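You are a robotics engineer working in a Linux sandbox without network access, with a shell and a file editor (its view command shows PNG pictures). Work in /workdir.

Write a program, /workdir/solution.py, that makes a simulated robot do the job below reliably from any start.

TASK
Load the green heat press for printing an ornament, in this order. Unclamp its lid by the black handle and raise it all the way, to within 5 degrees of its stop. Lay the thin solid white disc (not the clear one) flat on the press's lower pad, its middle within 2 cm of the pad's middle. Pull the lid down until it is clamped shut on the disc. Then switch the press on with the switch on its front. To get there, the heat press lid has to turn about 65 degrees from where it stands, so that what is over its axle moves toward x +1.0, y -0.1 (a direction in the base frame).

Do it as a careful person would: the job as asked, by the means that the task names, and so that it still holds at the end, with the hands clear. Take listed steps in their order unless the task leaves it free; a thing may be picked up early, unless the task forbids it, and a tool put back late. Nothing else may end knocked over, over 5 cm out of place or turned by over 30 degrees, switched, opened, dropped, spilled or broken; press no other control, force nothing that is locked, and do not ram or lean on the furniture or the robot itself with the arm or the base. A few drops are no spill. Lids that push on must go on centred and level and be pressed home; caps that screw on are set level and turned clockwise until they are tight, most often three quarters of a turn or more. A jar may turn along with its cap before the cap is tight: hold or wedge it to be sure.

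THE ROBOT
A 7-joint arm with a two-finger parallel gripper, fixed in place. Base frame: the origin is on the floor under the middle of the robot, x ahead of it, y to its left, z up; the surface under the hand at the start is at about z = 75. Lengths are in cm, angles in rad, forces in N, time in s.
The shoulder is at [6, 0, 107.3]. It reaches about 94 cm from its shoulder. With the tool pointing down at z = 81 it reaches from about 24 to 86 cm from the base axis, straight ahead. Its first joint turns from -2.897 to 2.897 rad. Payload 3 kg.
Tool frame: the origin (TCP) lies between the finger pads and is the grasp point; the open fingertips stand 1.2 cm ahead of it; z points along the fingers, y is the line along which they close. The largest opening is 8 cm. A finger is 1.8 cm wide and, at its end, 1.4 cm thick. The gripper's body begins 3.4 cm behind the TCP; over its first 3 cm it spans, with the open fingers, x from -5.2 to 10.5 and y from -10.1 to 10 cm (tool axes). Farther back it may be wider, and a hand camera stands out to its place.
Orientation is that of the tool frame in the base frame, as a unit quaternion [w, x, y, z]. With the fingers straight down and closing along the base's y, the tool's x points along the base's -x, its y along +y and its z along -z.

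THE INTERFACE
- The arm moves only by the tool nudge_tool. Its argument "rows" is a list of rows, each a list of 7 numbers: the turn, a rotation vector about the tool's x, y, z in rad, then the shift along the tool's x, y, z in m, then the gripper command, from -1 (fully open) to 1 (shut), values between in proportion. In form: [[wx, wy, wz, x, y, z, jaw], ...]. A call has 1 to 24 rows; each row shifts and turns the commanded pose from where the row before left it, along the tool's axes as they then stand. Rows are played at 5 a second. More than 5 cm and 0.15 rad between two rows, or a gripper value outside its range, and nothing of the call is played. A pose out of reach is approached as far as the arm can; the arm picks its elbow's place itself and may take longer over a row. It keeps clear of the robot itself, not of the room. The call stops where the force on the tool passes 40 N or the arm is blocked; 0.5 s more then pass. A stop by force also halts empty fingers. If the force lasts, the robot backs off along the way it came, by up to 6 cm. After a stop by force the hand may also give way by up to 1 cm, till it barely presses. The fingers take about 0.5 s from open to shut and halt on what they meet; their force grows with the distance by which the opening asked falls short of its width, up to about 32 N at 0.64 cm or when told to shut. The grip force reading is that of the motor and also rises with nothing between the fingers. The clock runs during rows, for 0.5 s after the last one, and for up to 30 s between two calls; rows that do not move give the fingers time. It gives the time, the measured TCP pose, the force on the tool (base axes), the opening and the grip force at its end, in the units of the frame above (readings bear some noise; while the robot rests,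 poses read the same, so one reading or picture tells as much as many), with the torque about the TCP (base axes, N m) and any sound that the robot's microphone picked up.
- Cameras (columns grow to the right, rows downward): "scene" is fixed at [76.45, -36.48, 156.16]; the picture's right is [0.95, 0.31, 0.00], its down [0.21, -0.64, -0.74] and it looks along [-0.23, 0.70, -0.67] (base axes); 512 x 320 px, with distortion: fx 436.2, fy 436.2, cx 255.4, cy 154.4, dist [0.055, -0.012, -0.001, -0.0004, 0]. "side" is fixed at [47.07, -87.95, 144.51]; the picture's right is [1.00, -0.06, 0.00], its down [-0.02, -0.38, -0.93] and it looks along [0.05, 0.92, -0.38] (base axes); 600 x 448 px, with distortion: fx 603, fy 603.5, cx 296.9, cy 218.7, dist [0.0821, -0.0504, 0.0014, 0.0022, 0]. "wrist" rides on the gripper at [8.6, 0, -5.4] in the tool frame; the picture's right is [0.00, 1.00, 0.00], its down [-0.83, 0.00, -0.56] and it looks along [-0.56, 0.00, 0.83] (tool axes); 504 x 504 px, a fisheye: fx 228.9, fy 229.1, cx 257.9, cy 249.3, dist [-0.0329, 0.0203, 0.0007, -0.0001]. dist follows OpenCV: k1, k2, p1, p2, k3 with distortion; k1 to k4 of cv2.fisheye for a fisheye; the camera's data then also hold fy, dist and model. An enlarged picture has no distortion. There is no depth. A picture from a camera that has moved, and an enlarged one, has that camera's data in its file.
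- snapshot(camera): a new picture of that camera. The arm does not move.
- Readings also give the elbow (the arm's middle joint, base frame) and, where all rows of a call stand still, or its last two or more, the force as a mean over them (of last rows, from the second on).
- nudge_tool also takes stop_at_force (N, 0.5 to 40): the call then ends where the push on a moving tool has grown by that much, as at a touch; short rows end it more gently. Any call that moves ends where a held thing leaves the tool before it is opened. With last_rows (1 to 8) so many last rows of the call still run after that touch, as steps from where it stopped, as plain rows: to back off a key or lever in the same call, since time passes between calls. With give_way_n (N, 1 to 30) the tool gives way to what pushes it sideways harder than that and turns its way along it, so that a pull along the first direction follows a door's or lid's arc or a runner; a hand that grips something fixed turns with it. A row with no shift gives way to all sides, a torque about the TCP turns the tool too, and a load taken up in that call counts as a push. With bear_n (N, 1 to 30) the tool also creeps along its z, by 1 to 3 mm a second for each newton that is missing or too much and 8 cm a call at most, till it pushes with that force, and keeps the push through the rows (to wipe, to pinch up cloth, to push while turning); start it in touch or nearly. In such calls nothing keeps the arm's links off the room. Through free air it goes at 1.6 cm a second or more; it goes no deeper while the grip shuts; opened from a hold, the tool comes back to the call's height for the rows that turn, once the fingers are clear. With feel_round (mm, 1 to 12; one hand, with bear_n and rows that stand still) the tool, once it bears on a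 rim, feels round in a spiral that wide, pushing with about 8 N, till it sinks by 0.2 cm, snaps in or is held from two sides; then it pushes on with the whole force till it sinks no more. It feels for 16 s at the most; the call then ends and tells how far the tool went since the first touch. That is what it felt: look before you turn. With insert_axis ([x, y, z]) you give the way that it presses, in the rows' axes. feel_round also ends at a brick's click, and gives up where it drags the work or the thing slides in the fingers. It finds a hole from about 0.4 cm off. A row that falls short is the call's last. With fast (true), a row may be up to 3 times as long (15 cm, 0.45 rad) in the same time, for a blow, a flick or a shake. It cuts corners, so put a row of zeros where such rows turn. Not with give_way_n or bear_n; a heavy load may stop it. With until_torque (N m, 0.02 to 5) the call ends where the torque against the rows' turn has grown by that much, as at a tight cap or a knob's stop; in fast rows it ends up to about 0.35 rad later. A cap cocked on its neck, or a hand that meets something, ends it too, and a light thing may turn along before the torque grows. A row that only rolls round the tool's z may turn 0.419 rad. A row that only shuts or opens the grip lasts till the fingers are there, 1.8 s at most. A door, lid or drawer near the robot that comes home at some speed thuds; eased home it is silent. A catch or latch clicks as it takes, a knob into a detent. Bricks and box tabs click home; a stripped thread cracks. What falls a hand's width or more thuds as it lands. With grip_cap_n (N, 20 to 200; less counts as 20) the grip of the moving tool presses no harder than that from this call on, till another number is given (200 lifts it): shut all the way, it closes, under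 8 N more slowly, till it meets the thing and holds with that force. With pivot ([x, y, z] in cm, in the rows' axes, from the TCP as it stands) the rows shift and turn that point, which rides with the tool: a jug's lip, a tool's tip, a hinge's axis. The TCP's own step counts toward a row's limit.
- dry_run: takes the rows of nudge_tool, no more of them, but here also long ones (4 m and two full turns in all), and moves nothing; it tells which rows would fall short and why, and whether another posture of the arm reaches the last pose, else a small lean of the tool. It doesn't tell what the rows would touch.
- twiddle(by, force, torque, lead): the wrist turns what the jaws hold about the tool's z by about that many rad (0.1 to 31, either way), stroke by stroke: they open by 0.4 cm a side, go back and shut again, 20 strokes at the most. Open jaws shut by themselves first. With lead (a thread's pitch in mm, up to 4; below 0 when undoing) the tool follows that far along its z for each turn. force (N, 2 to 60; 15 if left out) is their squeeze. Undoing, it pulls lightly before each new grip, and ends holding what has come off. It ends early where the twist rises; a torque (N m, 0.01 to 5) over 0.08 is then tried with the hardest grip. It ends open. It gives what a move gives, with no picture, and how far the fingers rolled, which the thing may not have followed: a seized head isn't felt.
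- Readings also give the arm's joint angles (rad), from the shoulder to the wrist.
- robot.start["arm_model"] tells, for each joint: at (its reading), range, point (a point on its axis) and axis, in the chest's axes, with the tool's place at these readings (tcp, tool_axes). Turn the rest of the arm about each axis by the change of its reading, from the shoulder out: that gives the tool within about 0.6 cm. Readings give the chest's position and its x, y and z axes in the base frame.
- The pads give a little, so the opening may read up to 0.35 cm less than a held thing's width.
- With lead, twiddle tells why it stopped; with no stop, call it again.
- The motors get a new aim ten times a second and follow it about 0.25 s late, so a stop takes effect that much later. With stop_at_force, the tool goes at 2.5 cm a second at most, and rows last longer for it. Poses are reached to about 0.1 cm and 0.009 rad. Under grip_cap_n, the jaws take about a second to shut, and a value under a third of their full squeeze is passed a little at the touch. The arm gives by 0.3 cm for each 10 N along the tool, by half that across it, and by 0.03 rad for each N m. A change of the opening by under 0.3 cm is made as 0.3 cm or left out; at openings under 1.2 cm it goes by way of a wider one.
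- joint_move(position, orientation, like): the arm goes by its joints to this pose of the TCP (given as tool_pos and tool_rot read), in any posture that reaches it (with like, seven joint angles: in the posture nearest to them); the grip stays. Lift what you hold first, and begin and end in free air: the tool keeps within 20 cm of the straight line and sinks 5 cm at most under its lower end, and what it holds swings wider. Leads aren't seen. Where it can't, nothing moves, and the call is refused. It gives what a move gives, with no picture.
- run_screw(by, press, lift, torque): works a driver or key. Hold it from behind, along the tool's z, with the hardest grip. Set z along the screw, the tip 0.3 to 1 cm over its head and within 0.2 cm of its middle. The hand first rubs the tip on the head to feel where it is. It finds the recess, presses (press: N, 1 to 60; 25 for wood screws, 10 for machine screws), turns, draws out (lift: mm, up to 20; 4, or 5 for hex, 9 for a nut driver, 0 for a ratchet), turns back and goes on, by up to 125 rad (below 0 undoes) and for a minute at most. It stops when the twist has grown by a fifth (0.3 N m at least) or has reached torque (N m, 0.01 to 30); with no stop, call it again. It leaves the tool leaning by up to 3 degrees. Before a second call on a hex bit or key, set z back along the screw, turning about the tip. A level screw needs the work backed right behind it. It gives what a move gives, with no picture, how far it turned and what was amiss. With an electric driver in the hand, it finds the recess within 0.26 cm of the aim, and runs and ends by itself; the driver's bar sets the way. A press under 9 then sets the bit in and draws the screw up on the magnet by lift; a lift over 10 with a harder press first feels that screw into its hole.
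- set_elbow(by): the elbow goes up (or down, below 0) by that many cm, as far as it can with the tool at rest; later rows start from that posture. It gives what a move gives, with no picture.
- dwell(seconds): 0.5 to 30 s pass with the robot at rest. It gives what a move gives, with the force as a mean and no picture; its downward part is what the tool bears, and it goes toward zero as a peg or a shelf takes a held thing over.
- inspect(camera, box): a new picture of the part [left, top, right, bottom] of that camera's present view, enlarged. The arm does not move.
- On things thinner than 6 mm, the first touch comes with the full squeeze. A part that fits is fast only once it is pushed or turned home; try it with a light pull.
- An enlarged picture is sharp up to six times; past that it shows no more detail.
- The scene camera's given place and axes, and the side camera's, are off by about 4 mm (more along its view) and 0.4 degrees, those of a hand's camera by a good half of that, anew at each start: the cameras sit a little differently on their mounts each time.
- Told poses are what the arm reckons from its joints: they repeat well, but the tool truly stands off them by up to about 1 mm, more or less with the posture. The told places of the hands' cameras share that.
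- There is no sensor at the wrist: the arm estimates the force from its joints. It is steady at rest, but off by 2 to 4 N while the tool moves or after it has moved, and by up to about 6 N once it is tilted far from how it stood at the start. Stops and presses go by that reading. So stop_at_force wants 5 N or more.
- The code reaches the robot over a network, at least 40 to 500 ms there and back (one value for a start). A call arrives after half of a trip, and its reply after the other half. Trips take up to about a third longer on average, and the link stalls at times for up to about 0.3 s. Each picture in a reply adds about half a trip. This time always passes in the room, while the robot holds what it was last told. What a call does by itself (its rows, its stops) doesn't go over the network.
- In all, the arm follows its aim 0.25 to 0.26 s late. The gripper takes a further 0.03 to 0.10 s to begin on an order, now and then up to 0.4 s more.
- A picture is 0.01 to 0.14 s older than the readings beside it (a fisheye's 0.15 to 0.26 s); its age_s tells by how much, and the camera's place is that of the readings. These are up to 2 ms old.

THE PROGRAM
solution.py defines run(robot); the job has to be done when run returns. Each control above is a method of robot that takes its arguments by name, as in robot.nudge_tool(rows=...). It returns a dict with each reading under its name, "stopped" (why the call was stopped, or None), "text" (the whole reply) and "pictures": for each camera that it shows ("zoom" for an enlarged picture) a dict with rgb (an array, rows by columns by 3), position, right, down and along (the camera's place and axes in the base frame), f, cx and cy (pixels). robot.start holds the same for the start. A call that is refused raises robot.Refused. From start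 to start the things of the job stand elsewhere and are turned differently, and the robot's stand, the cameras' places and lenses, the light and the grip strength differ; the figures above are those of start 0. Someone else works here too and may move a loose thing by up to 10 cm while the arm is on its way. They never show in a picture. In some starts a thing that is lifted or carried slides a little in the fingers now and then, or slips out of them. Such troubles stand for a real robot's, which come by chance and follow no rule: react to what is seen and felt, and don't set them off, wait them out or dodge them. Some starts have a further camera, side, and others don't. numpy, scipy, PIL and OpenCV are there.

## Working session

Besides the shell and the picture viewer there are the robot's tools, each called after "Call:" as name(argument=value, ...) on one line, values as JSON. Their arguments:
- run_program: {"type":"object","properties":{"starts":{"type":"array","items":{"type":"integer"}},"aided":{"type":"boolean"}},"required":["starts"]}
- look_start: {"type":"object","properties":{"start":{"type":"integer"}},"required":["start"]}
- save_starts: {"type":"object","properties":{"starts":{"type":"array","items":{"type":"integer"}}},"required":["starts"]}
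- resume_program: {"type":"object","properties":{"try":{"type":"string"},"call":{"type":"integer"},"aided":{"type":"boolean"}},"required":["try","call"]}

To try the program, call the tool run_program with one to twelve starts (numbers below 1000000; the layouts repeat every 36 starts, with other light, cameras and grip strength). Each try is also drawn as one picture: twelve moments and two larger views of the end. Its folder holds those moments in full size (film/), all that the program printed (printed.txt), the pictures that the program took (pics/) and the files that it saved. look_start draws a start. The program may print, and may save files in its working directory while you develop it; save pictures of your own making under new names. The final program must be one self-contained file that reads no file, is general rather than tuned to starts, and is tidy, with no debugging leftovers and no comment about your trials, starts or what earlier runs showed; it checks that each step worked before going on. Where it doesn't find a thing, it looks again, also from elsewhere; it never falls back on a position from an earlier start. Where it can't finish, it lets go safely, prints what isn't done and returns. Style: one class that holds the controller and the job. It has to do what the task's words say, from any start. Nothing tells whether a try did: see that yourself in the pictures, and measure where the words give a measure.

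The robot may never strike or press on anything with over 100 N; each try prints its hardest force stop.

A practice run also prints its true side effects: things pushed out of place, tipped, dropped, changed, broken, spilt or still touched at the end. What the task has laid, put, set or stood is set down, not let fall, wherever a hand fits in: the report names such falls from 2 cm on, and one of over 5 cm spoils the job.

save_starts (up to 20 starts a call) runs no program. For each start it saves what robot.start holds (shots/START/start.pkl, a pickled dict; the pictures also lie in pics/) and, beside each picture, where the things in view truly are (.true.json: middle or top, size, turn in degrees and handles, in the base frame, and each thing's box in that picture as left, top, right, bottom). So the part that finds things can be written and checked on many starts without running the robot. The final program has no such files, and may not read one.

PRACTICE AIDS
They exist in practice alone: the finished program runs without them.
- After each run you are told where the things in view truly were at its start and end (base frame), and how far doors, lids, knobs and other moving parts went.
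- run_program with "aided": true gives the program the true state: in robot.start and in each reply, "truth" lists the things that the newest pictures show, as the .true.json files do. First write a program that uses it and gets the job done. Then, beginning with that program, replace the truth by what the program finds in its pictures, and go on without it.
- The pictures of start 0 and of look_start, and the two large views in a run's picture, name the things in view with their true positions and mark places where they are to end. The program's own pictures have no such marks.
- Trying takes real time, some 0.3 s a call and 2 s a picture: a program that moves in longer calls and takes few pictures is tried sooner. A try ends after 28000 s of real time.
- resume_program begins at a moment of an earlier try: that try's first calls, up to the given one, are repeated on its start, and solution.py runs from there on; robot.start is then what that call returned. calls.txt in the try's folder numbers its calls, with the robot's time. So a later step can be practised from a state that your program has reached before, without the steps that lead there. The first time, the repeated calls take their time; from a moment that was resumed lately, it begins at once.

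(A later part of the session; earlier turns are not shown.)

Call:
run_program(starts=[212,213,214,215,216,217,218,219,220,221,222,223])

```text
start 212: the program ran to its end; ended at 152 s after 83 calls; force stops 0; side effects: none; picture: runs/029_start212/film.png
truly, at the start (base frame, cm): heat press lid middle [75.3, 39.1, 84.0], turned to -0.0 degrees (shut 0.0, open 65.0); white print blank middle [57.4, -1.6, 75.1], turned -81.0 degrees; heat press switch middle [64.8, 35.4, 77.1], slid to 0.0 (shut 0.0, open 1.4)
truly, at the end (base frame, cm): heat press lid middle [75.3, 39.1, 84.1], turned to 0.1 degrees (shut 0.0, open 65.0); white print blank middle [74.1, 38.4, 81.1], turned -81.0 degrees; heat press switch middle [64.7, 34.0, 77.1], slid to 1.4 (shut 0.0, open 1.4); heat press middle [80.7, 38.8, 81.2], turned -93.0 degrees; start key middle [83.0, 9.0, 98.7], slid to -0.0 (shut 0.0, open 0.2); engraver switch middle [78.4, 3.7, 95.0], slid to 0.0 (shut 0.0, open 1.4)
truly, parts that move: heat press lid turns from 0 (shut) to 65 (open) degrees: -0 at the start, -0 to 65 on the way, 0.1 at the end; heat press switch slides from 0 (shut) to 14 (open) mm: 0 at the start, 0 to 14 on the way, 14 at the end; engraver switch slides from 0 (shut) to 14 (open) mm: 0 at the start, 0 to 0 on the way, 0 at the end; start key slides from 0 (shut) to 2 (open) mm: -0 at the start, -0 to -0 on the way, -0 at the end; engraver drawer slides from 0 (shut) to 155 (open) mm: 0 at the start, 0 to 0 on the way, 0 at the end; turntable switch slides from 0 (shut) to 14 (open) mm: 0 at the start, 0 to 0 on the way, 0 at the end; turntable plate turns from 0 (shut) to 360 (open) degrees: 0 at the start, 0 to 0 on the way, 0 at the end; kitchen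 scale tare button slides from 0 (shut) to 2 (open) mm: -0 at the start, -0 to -0 on the way, -0 at the end
The disc is clamped in the press and the press is on.

start 213: the program ran to its end; ended at 184 s after 108 calls; force stops 0; side effects: none; picture: runs/029_start213/film.png
truly, at the start (base frame, cm): heat press lid middle [73.6, 37.0, 84.0], turned to -0.0 degrees (shut 0.0, open 65.0); white print blank middle [44.1, 33.2, 75.1], turned 129.0 degrees; heat press switch middle [63.4, 32.7, 77.1], slid to 0.0 (shut 0.0, open 1.4)
truly, at the end (base frame, cm): heat press lid middle [73.6, 36.9, 84.1], turned to 0.1 degrees (shut 0.0, open 65.0); white print blank middle [72.7, 36.4, 81.1], turned 124.0 degrees; heat press switch middle [63.4, 31.2, 77.1], slid to 1.4 (shut 0.0, open 1.4); heat press middle [79.0, 36.9, 81.2], turned -90.0 degrees; start key middle [78.0, 9.0, 98.7], slid to -0.0 (shut 0.0, open 0.2); engraver switch middle [73.4, 3.7, 95.0], slid to 0.0 (shut 0.0, open 1.4); laser engraver middle [84.0, 9.0, 86.8], turned -90.0 degrees; clear acrylic blank middle [64.5, -1.5, 75.1], turned -90.0 degrees; engraver drawer middle [81.5, 9.0, 78.1], slid to 0.0 (shut 0.0, open 15.5)
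truly, parts that move: heat press lid turns from 0 (shut) to 65 (open) degrees: -0 at the start, -0 to 65 on the way, 0.1 at the end; heat press switch slides from 0 (shut) to 14 (open) mm: 0 at the start, 0 to 14 on the way, 14 at the end; engraver switch slides from 0 (shut) to 14 (open) mm: 0 at the start, 0 to 0 on the way, 0 at the end; start key slides from 0 (shut) to 2 (open) mm: -0 at the start, -0 to -0 on the way, -0 at the end; engraver drawer slides from 0 (shut) to 155 (open) mm: 0 at the start, 0 to 0 on the way, 0 at the end; turntable switch slides from 0 (shut) to 14 (open) mm: 0 at the start, 0 to 0 on the way, 0 at the end; turntable plate turns from 0 (shut) to 360 (open) degrees: 0 at the start, 0 to 0 on the way, 0 at the end
The disc has left the fingers; looking for it again.
The disc is clamped in the press and the press is on.

start 214: the program ran to its end; ended at 153 s after 82 calls; force stops 0; side effects: none; picture: runs/029_start214/film.png
truly, at the start (base frame, cm): heat press lid middle [75.6, 35.7, 84.0], turned to -0.0 degrees (shut 0.0, open 65.0); white print blank middle [43.3, 18.0, 75.1], turned -140.0 degrees; heat press switch middle [64.8, 32.7, 77.1], slid to 0.0 (shut 0.0, open 1.4)
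truly, at the end (base frame, cm): heat press lid middle [75.5, 35.6, 84.1], turned to 0.1 degrees (shut 0.0, open 65.0); white print blank middle [74.7, 35.3, 81.1], turned -140.0 degrees; heat press switch middle [64.6, 31.2, 77.1], slid to 1.4 (shut 0.0, open 1.4); heat press middle [80.9, 34.9, 81.2], turned -97.0 degrees; start key middle [78.0, 4.0, 98.7], slid to -0.0 (shut 0.0, open 0.2); engraver switch middle [73.3, -1.3, 95.0], slid to 0.0 (shut 0.0, open 1.4); laser engraver middle [84.0, 4.0, 86.8], turned -90.0 degrees
truly, parts that move: heat press lid turns from 0 (shut) to 65 (open) degrees: -0 at the start, -0 to 65 on the way, 0.1 at the end; heat press switch slides from 0 (shut) to 14 (open) mm: 0 at the start, 0 to 14 on the way, 14 at the end; engraver switch slides from 0 (shut) to 14 (open) mm: 0 at the start, 0 to 0 on the way, 0 at the end; start key slides from 0 (shut) to 2 (open) mm: -0 at the start, -0 to -0 on the way, -0 at the end; engraver drawer slides from 0 (shut) to 155 (open) mm: 0 at the start, 0 to 0 on the way, 0 at the end; turntable switch slides from 0 (shut) to 14 (open) mm: 0 at the start, 0 to 0 on the way, 0 at the end
The disc is clamped in the press and the press is on.

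start 215: the program ran to its end; ended at 150 s after 82 calls; force stops 0; side effects: none; picture: runs/029_start215/film.png
truly, at the start (base frame, cm): heat press lid middle [65.7, 34.3, 84.0], turned to -0.0 degrees (shut 0.0, open 65.0); white print blank middle [40.3, 11.7, 75.1], turned 47.0 degrees; heat press switch middle [55.1, 30.9, 77.1], slid to 0.0 (shut 0.0, open 1.4)
truly, at the end (base frame, cm): heat press lid middle [65.7, 34.2, 84.1], turned to 0.1 degrees (shut 0.0, open 65.0); white print blank middle [64.6, 33.9, 81.1], turned 47.0 degrees; heat press switch middle [55.0, 29.4, 77.1], slid to 1.4 (shut 0.0, open 1.4); heat press middle [71.1, 33.8, 81.2], turned -95.0 degrees; start key middle [73.0, 9.0, 98.7], slid to -0.0 (shut 0.0, open 0.2); engraver switch middle [68.4, 3.7, 95.0], slid to 0.0 (shut 0.0, open 1.4); clear acrylic blank middle [59.5, -1.5, 75.1], turned -90.0 degrees; laser engraver middle [79.0, 9.0, 86.8], turned -90.0 degrees; engraver drawer middle [76.5, 9.0, 78.1], slid to 0.0 (shut 0.0, open 15.5)
truly, parts that move: heat press lid turns from 0 (shut) to 65 (open) degrees: -0 at the start, -0 to 65 on the way, 0.1 at the end; heat press switch slides from 0 (shut) to 14 (open) mm: 0 at the start, 0 to 14 on the way, 14 at the end; engraver switch slides from 0 (shut) to 14 (open) mm: 0 at the start, 0 to 0 on the way, 0 at the end; start key slides from 0 (shut) to 2 (open) mm: -0 at the start, -0 to -0 on the way, -0 at the end; engraver drawer slides from 0 (shut) to 155 (open) mm: 0 at the start, 0 to 0 on the way, 0 at the end; turntable switch slides from 0 (shut) to 14 (open) mm: 0 at the start, 0 to 0 on the way, 0 at the end; turntable plate turns from 0 (shut) to 360 (open) degrees: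 0 at the start, 0 to 0 on the way, 0 at the end
The disc is clamped in the press and the press is on.

start 216: the program ran to its end; ended at 169 s after 81 calls; force stops 0; side effects: none; picture: runs/029_start216/film.png
truly, at the start (base frame, cm): heat press lid middle [77.0, 32.4, 84.0], turned to -0.0 degrees (shut 0.0, open 65.0); white print blank middle [48.7, 16.5, 75.1], turned 111.0 degrees; heat press switch middle [66.5, 28.7, 77.1], slid to 0.0 (shut 0.0, open 1.4)
truly, at the end (base frame, cm): heat press lid middle [77.0, 32.3, 84.1], turned to 0.1 degrees (shut 0.0, open 65.0); white print blank middle [75.9, 31.7, 81.1], turned 111.0 degrees; heat press switch middle [66.4, 27.2, 77.1], slid to 1.4 (shut 0.0, open 1.4); heat press middle [82.3, 32.0, 81.2], turned -93.0 degrees; start key middle [83.0, -1.0, 98.7], slid to -0.0 (shut 0.0, open 0.2); engraver switch middle [78.4, -6.3, 95.0], slid to 0.0 (shut 0.0, open 1.4)
truly, parts that move: heat press lid turns from 0 (shut) to 65 (open) degrees: -0 at the start, -0 to 65 on the way, 0.1 at the end; heat press switch slides from 0 (shut) to 14 (open) mm: 0 at the start, 0 to 14 on the way, 14 at the end; engraver switch slides from 0 (shut) to 14 (open) mm: 0 at the start, 0 to 0 on the way, 0 at the end; start key slides from 0 (shut) to 2 (open) mm: -0 at the start, -0 to -0 on the way, -0 at the end; engraver drawer slides from 0 (shut) to 155 (open) mm: 0 at the start, 0 to 0 on the way, 0 at the end; turntable switch slides from 0 (shut) to 14 (open) mm: 0 at the start, 0 to 0 on the way, 0 at the end
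The disc is clamped in the press and the press is on.

start 217: the program ran to its end; ended at 150 s after 82 calls; force stops 0; side effects: none; picture: runs/029_start217/film.png
truly, at the start (base frame, cm): heat press lid middle [73.6, 32.0, 84.0], turned to -0.0 degrees (shut 0.0, open 65.0); white print blank middle [55.3, 2.6, 75.1], turned 159.0 degrees; heat press switch middle [63.4, 27.7, 77.1], slid to 0.0 (shut 0.0, open 1.4)
truly, at the end (base frame, cm): heat press lid middle [73.6, 31.9, 84.1], turned to 0.1 degrees (shut 0.0, open 65.0); white print blank middle [72.5, 31.4, 81.1], turned 159.0 degrees; heat press switch middle [63.3, 26.1, 77.1], slid to 1.4 (shut 0.0, open 1.4); heat press middle [79.0, 31.9, 81.2], turned -90.0 degrees; start key middle [78.0, 4.0, 98.7], slid to -0.0 (shut 0.0, open 0.2); engraver switch middle [73.3, -1.3, 95.0], slid to 0.0 (shut 0.0, open 1.4); laser engraver middle [84.0, 4.0, 86.8], turned -90.0 degrees; clear acrylic blank middle [64.5, -6.5, 75.1], turned -90.0 degrees; engraver drawer middle [81.5, 4.0, 78.1], slid to 0.0 (shut 0.0, open 15.5)
truly, parts that move: heat press lid turns from 0 (shut) to 65 (open) degrees: -0 at the start, -0 to 65 on the way, 0.1 at the end; heat press switch slides from 0 (shut) to 14 (open) mm: 0 at the start, 0 to 14 on the way, 14 at the end; engraver switch slides from 0 (shut) to 14 (open) mm: 0 at the start, 0 to 0 on the way, 0 at the end; start key slides from 0 (shut) to 2 (open) mm: -0 at the start, -0 to -0 on the way, -0 at the end; engraver drawer slides from 0 (shut) to 155 (open) mm: 0 at the start, 0 to 0 on the way, 0 at the end; turntable switch slides from 0 (shut) to 14 (open) mm: 0 at the start, 0 to 0 on the way, 0 at the end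; turntable plate turns from 0 (shut) to 360 (open) degrees: 0 at the start, 0 to 0 on the way, 0 at the end
The disc is clamped in the press and the press is on.

start 218: the program ran to its end; ended at 153 s after 81 calls; force stops 0; side effects: none; picture: runs/029_start218/film.png
truly, at the start (base frame, cm): heat press lid middle [73.6, 32.0, 84.0], turned to -0.0 degrees (shut 0.0, open 65.0); white print blank middle [39.8, 28.2, 75.1], turned 77.0 degrees; heat press switch middle [63.4, 27.7, 77.1], slid to 0.0 (shut 0.0, open 1.4)
truly, at the end (base frame, cm): heat press lid middle [73.6, 31.9, 84.1], turned to 0.1 degrees (shut 0.0, open 65.0); white print blank middle [72.6, 31.2, 81.1], turned 77.0 degrees; heat press switch middle [63.3, 26.2, 77.1], slid to 1.4 (shut 0.0, open 1.4); heat press middle [79.0, 31.9, 81.2], turned -90.0 degrees; start key middle [78.0, 4.0, 98.7], slid to -0.0 (shut 0.0, open 0.2); engraver switch middle [73.4, -1.3, 95.0], slid to 0.0 (shut 0.0, open 1.4); laser engraver middle [84.0, 4.0, 86.8], turned -90.0 degrees; clear acrylic blank middle [64.5, -6.5, 75.1], turned -90.0 degrees; engraver drawer middle [81.5, 4.0, 78.1], slid to 0.0 (shut 0.0, open 15.5)
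truly, parts that move: heat press lid turns from 0 (shut) to 65 (open) degrees: -0 at the start, -0 to 65 on the way, 0.1 at the end; heat press switch slides from 0 (shut) to 14 (open) mm: 0 at the start, 0 to 14 on the way, 14 at the end; engraver switch slides from 0 (shut) to 14 (open) mm: 0 at the start, 0 to 0 on the way, 0 at the end; start key slides from 0 (shut) to 2 (open) mm: -0 at the start, -0 to -0 on the way, -0 at the end; engraver drawer slides from 0 (shut) to 155 (open) mm: 0 at the start, 0 to 0 on the way, 0 at the end; turntable switch slides from 0 (shut) to 14 (open) mm: 0 at the start, 0 to 0 on the way, 0 at the end; turntable plate turns from 0 (shut) to 360 (open) degrees: 0 at the start, 0 to 0 on the way, 0 at the end
The disc is clamped in the press and the press is on.

start 219: the program ran to its end; ended at 142 s after 82 calls; force stops 0; side effects: none; picture: runs/029_start219/film.png
truly, at the start (base frame, cm): heat press lid middle [73.6, 37.0, 84.0], turned to -0.0 degrees (shut 0.0, open 65.0); white print blank middle [49.6, 25.1, 75.1], turned -101.0 degrees; heat press switch middle [63.4, 32.7, 77.1], slid to 0.0 (shut 0.0, open 1.4); engraver switch middle [73.4, 3.7, 95.0], slid to 0.0 (shut 0.0, open 1.4); start key middle [78.0, 9.0, 98.7], slid to -0.0 (shut 0.0, open 0.2)
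truly, at the end (base frame, cm): heat press lid middle [73.6, 36.9, 84.1], turned to 0.1 degrees (shut 0.0, open 65.0); white print blank middle [72.5, 36.4, 81.1], turned -101.0 degrees; heat press switch middle [63.3, 31.2, 77.1], slid to 1.4 (shut 0.0, open 1.4); heat press middle [79.0, 36.9, 81.2], turned -90.0 degrees; start key middle [78.0, 9.0, 98.7], slid to -0.0 (shut 0.0, open 0.2); engraver switch middle [73.4, 3.7, 95.0], slid to 0.0 (shut 0.0, open 1.4); laser engraver middle [84.0, 9.0, 86.8], turned -90.0 degrees; clear acrylic blank middle [64.5, -1.5, 75.1], turned -90.0 degrees; engraver drawer middle [81.5, 9.0, 78.1], slid to 0.0 (shut 0.0, open 15.5)
truly, parts that move: heat press lid turns from 0 (shut) to 65 (open) degrees: -0 at the start, -0 to 65 on the way, 0.1 at the end; heat press switch slides from 0 (shut) to 14 (open) mm: 0 at the start, 0 to 14 on the way, 14 at the end; engraver switch slides from 0 (shut) to 14 (open) mm: 0 at the start, 0 to 0 on the way, 0 at the end; start key slides from 0 (shut) to 2 (open) mm: -0 at the start, -0 to -0 on the way, -0 at the end; engraver drawer slides from 0 (shut) to 155 (open) mm: 0 at the start, 0 to 0 on the way, 0 at the end; turntable switch slides from 0 (shut) to 14 (open) mm: 0 at the start, 0 to 0 on the way, 0 at the end; turntable plate turns from 0 (shut) to 360 (open) degrees: 0 at the start, 0 to 0 on the way, 0 at the end
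The disc is clamped in the press and the press is on.

start 220: the program ran to its end; ended at 203 s after 112 calls; force stops 0; side effects: none; picture: runs/029_start220/film.png
truly, at the start (base frame, cm): heat press lid middle [73.6, 27.0, 84.0], turned to -0.0 degrees (shut 0.0, open 65.0); white print blank middle [42.4, 8.8, 75.1], turned -27.0 degrees; heat press switch middle [63.4, 22.7, 77.1], slid to 0.0 (shut 0.0, open 1.4)
truly, at the end (base frame, cm): heat press lid middle [73.6, 26.9, 84.1], turned to 0.1 degrees (shut 0.0, open 65.0); white print blank middle [72.8, 26.3, 81.1], turned -28.0 degrees; heat press switch middle [63.3, 21.2, 77.1], slid to 1.4 (shut 0.0, open 1.4); heat press middle [79.0, 26.9, 81.2], turned -90.0 degrees; start key middle [78.0, -1.0, 98.7], slid to -0.0 (shut 0.0, open 0.2); engraver switch middle [73.3, -6.3, 95.0], slid to 0.0 (shut 0.0, open 1.4); laser engraver middle [84.0, -1.0, 86.8], turned -90.0 degrees; clear acrylic blank middle [64.5, -11.5, 75.1], turned -90.0 degrees; engraver drawer middle [81.5, -1.0, 78.1], slid to 0.0 (shut 0.0, open 15.5)
truly, parts that move: heat press lid turns from 0 (shut) to 65 (open) degrees: -0 at the start, -0 to 65 on the way, 0.1 at the end; heat press switch slides from 0 (shut) to 14 (open) mm: 0 at the start, 0 to 14 on the way, 14 at the end; engraver switch slides from 0 (shut) to 14 (open) mm: 0 at the start, 0 to 0 on the way, 0 at the end; start key slides from 0 (shut) to 2 (open) mm: -0 at the start, -0 to -0 on the way, -0 at the end; engraver drawer slides from 0 (shut) to 155 (open) mm: 0 at the start, 0 to 0 on the way, 0 at the end; turntable switch slides from 0 (shut) to 14 (open) mm: 0 at the start, 0 to 0 on the way, 0 at the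 end; turntable plate turns from 0 (shut) to 360 (open) degrees: 0 at the start, 0 to 0 on the way, 0 at the end
The disc is clamped in the press and the press is on.

start 221: the program ran to its end; ended at 149 s after 85 calls; force stops 0; side effects: none; picture: runs/029_start221/film.png
truly, at the start (base frame, cm): heat press lid middle [73.6, 37.0, 84.0], turned to -0.0 degrees (shut 0.0, open 65.0); white print blank middle [47.6, 18.0, 75.1], turned 162.0 degrees; heat press switch middle [63.4, 32.7, 77.1], slid to 0.0 (shut 0.0, open 1.4); engraver switch middle [73.4, 3.7, 95.0], slid to 0.0 (shut 0.0, open 1.4); start key middle [78.0, 9.0, 98.7], slid to -0.0 (shut 0.0, open 0.2)
truly, at the end (base frame, cm): heat press lid middle [73.6, 36.9, 84.1], turned to 0.1 degrees (shut 0.0, open 65.0); white print blank middle [73.1, 36.3, 81.1], turned 163.0 degrees; heat press switch middle [63.4, 31.2, 77.1], slid to 1.4 (shut 0.0, open 1.4); heat press middle [79.0, 36.9, 81.2], turned -90.0 degrees; start key middle [78.0, 9.0, 98.7], slid to -0.0 (shut 0.0, open 0.2); engraver switch middle [73.4, 3.7, 95.0], slid to 0.0 (shut 0.0, open 1.4); laser engraver middle [84.0, 9.0, 86.8], turned -90.0 degrees; clear acrylic blank middle [64.5, -1.5, 75.1], turned -90.0 degrees; engraver drawer middle [81.5, 9.0, 78.1], slid to 0.0 (shut 0.0, open 15.5)
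truly, parts that move: heat press lid turns from 0 (shut) to 65 (open) degrees: -0 at the start, -0 to 65 on the way, 0.1 at the end; heat press switch slides from 0 (shut) to 14 (open) mm: 0 at the start, 0 to 14 on the way, 14 at the end; engraver switch slides from 0 (shut) to 14 (open) mm: 0 at the start, 0 to 0 on the way, 0 at the end; start key slides from 0 (shut) to 2 (open) mm: -0 at the start, -0 to -0 on the way, -0 at the end; engraver drawer slides from 0 (shut) to 155 (open) mm: 0 at the start, 0 to 0 on the way, 0 at the end; turntable switch slides from 0 (shut) to 14 (open) mm: 0 at the start, 0 to 0 on the way, 0 at the end; turntable plate turns from 0 (shut) to 360 (open) degrees: 0 at the start, 0 to 0 on the way, 0 at the end
The disc is clamped in the press and the press is on.

start 222: the program ran to its end; ended at 167 s after 81 calls; force stops 0; side effects: none; picture: runs/029_start222/film.png
truly, at the start (base frame, cm): heat press lid middle [74.7, 40.5, 84.0], turned to -0.0 degrees (shut 0.0, open 65.0); white print blank middle [50.1, 7.0, 75.1], turned -107.0 degrees; heat press switch middle [64.9, 35.1, 77.1], slid to 0.0 (shut 0.0, open 1.4); engraver switch middle [73.4, 3.7, 95.0], slid to 0.0 (shut 0.0, open 1.4); start key middle [78.0, 9.0, 98.7], slid to -0.0 (shut 0.0, open 0.2)
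truly, at the end (base frame, cm): heat press lid middle [74.6, 40.5, 84.1], turned to 0.1 degrees (shut 0.0, open 65.0); white print blank middle [73.8, 40.0, 81.1], turned -106.0 degrees; heat press switch middle [65.1, 33.7, 77.1], slid to 1.4 (shut 0.0, open 1.4); heat press middle [80.0, 41.1, 81.2], turned -84.0 degrees; start key middle [78.0, 9.0, 98.7], slid to -0.0 (shut 0.0, open 0.2); engraver switch middle [73.4, 3.7, 95.0], slid to 0.0 (shut 0.0, open 1.4); laser engraver middle [84.0, 9.0, 86.8], turned -90.0 degrees; engraver drawer middle [81.5, 9.0, 78.1], slid to 0.0 (shut 0.0, open 15.5); clear acrylic blank middle [64.5, -1.5, 75.1], turned -90.0 degrees
truly, parts that move: heat press lid turns from 0 (shut) to 65 (open) degrees: -0 at the start, -0 to 65 on the way, 0.1 at the end; heat press switch slides from 0 (shut) to 14 (open) mm: 0 at the start, 0 to 14 on the way, 14 at the end; engraver switch slides from 0 (shut) to 14 (open) mm: 0 at the start, 0 to 0 on the way, 0 at the end; start key slides from 0 (shut) to 2 (open) mm: -0 at the start, -0 to -0 on the way, -0 at the end; engraver drawer slides from 0 (shut) to 155 (open) mm: 0 at the start, 0 to 0 on the way, 0 at the end; turntable switch slides from 0 (shut) to 14 (open) mm: 0 at the start, 0 to 0 on the way, 0 at the end; turntable plate turns from 0 (shut) to 360 (open) degrees: 0 at the start, 0 to 0 on the way, 0 at the end
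The disc is clamped in the press and the press is on.

start 223: the program ran to its end; ended at 157 s after 89 calls; force stops 0; side effects: none; picture: runs/029_start223/film.png
truly, at the start (base frame, cm): heat press lid middle [73.6, 27.0, 84.0], turned to -0.0 degrees (shut 0.0, open 65.0); white print blank middle [39.6, 3.2, 75.1], turned 132.0 degrees; heat press switch middle [63.4, 22.7, 77.1], slid to 0.0 (shut 0.0, open 1.4); engraver switch middle [73.3, -6.3, 95.0], slid to 0.0 (shut 0.0, open 1.4)
truly, at the end (base frame, cm): heat press lid middle [73.6, 26.9, 84.1], turned to 0.1 degrees (shut 0.0, open 65.0); white print blank middle [72.8, 26.5, 81.1], turned 130.0 degrees; heat press switch middle [63.3, 21.2, 77.1], slid to 1.4 (shut 0.0, open 1.4); heat press middle [79.0, 26.9, 81.2], turned -90.0 degrees; start key middle [78.0, -1.0, 98.7], slid to -0.0 (shut 0.0, open 0.2); engraver switch middle [73.3, -6.3, 95.0], slid to 0.0 (shut 0.0, open 1.4); laser engraver middle [84.0, -1.0, 86.8], turned -90.0 degrees; clear acrylic blank middle [64.5, -11.5, 75.1], turned -90.0 degrees; engraver drawer middle [81.5, -1.0, 78.1], slid to 0.0 (shut 0.0, open 15.5)
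truly, parts that move: heat press lid turns from 0 (shut) to 65 (open) degrees: -0 at the start, -0 to 65 on the way, 0.1 at the end; heat press switch slides from 0 (shut) to 14 (open) mm: 0 at the start, 0 to 14 on the way, 14 at the end; engraver switch slides from 0 (shut) to 14 (open) mm: 0 at the start, 0 to 0 on the way, 0 at the end; start key slides from 0 (shut) to 2 (open) mm: -0 at the start, -0 to -0 on the way, -0 at the end; engraver drawer slides from 0 (shut) to 155 (open) mm: 0 at the start, 0 to 0 on the way, 0 at the end; turntable switch slides from 0 (shut) to 14 (open) mm: 0 at the start, 0 to 0 on the way, 0 at the end; turntable plate turns from 0 (shut) to 360 (open) degrees: 0 at the start, 0 to 0 on the way, 0 at the end
The disc is clamped in the press and the press is on.
```

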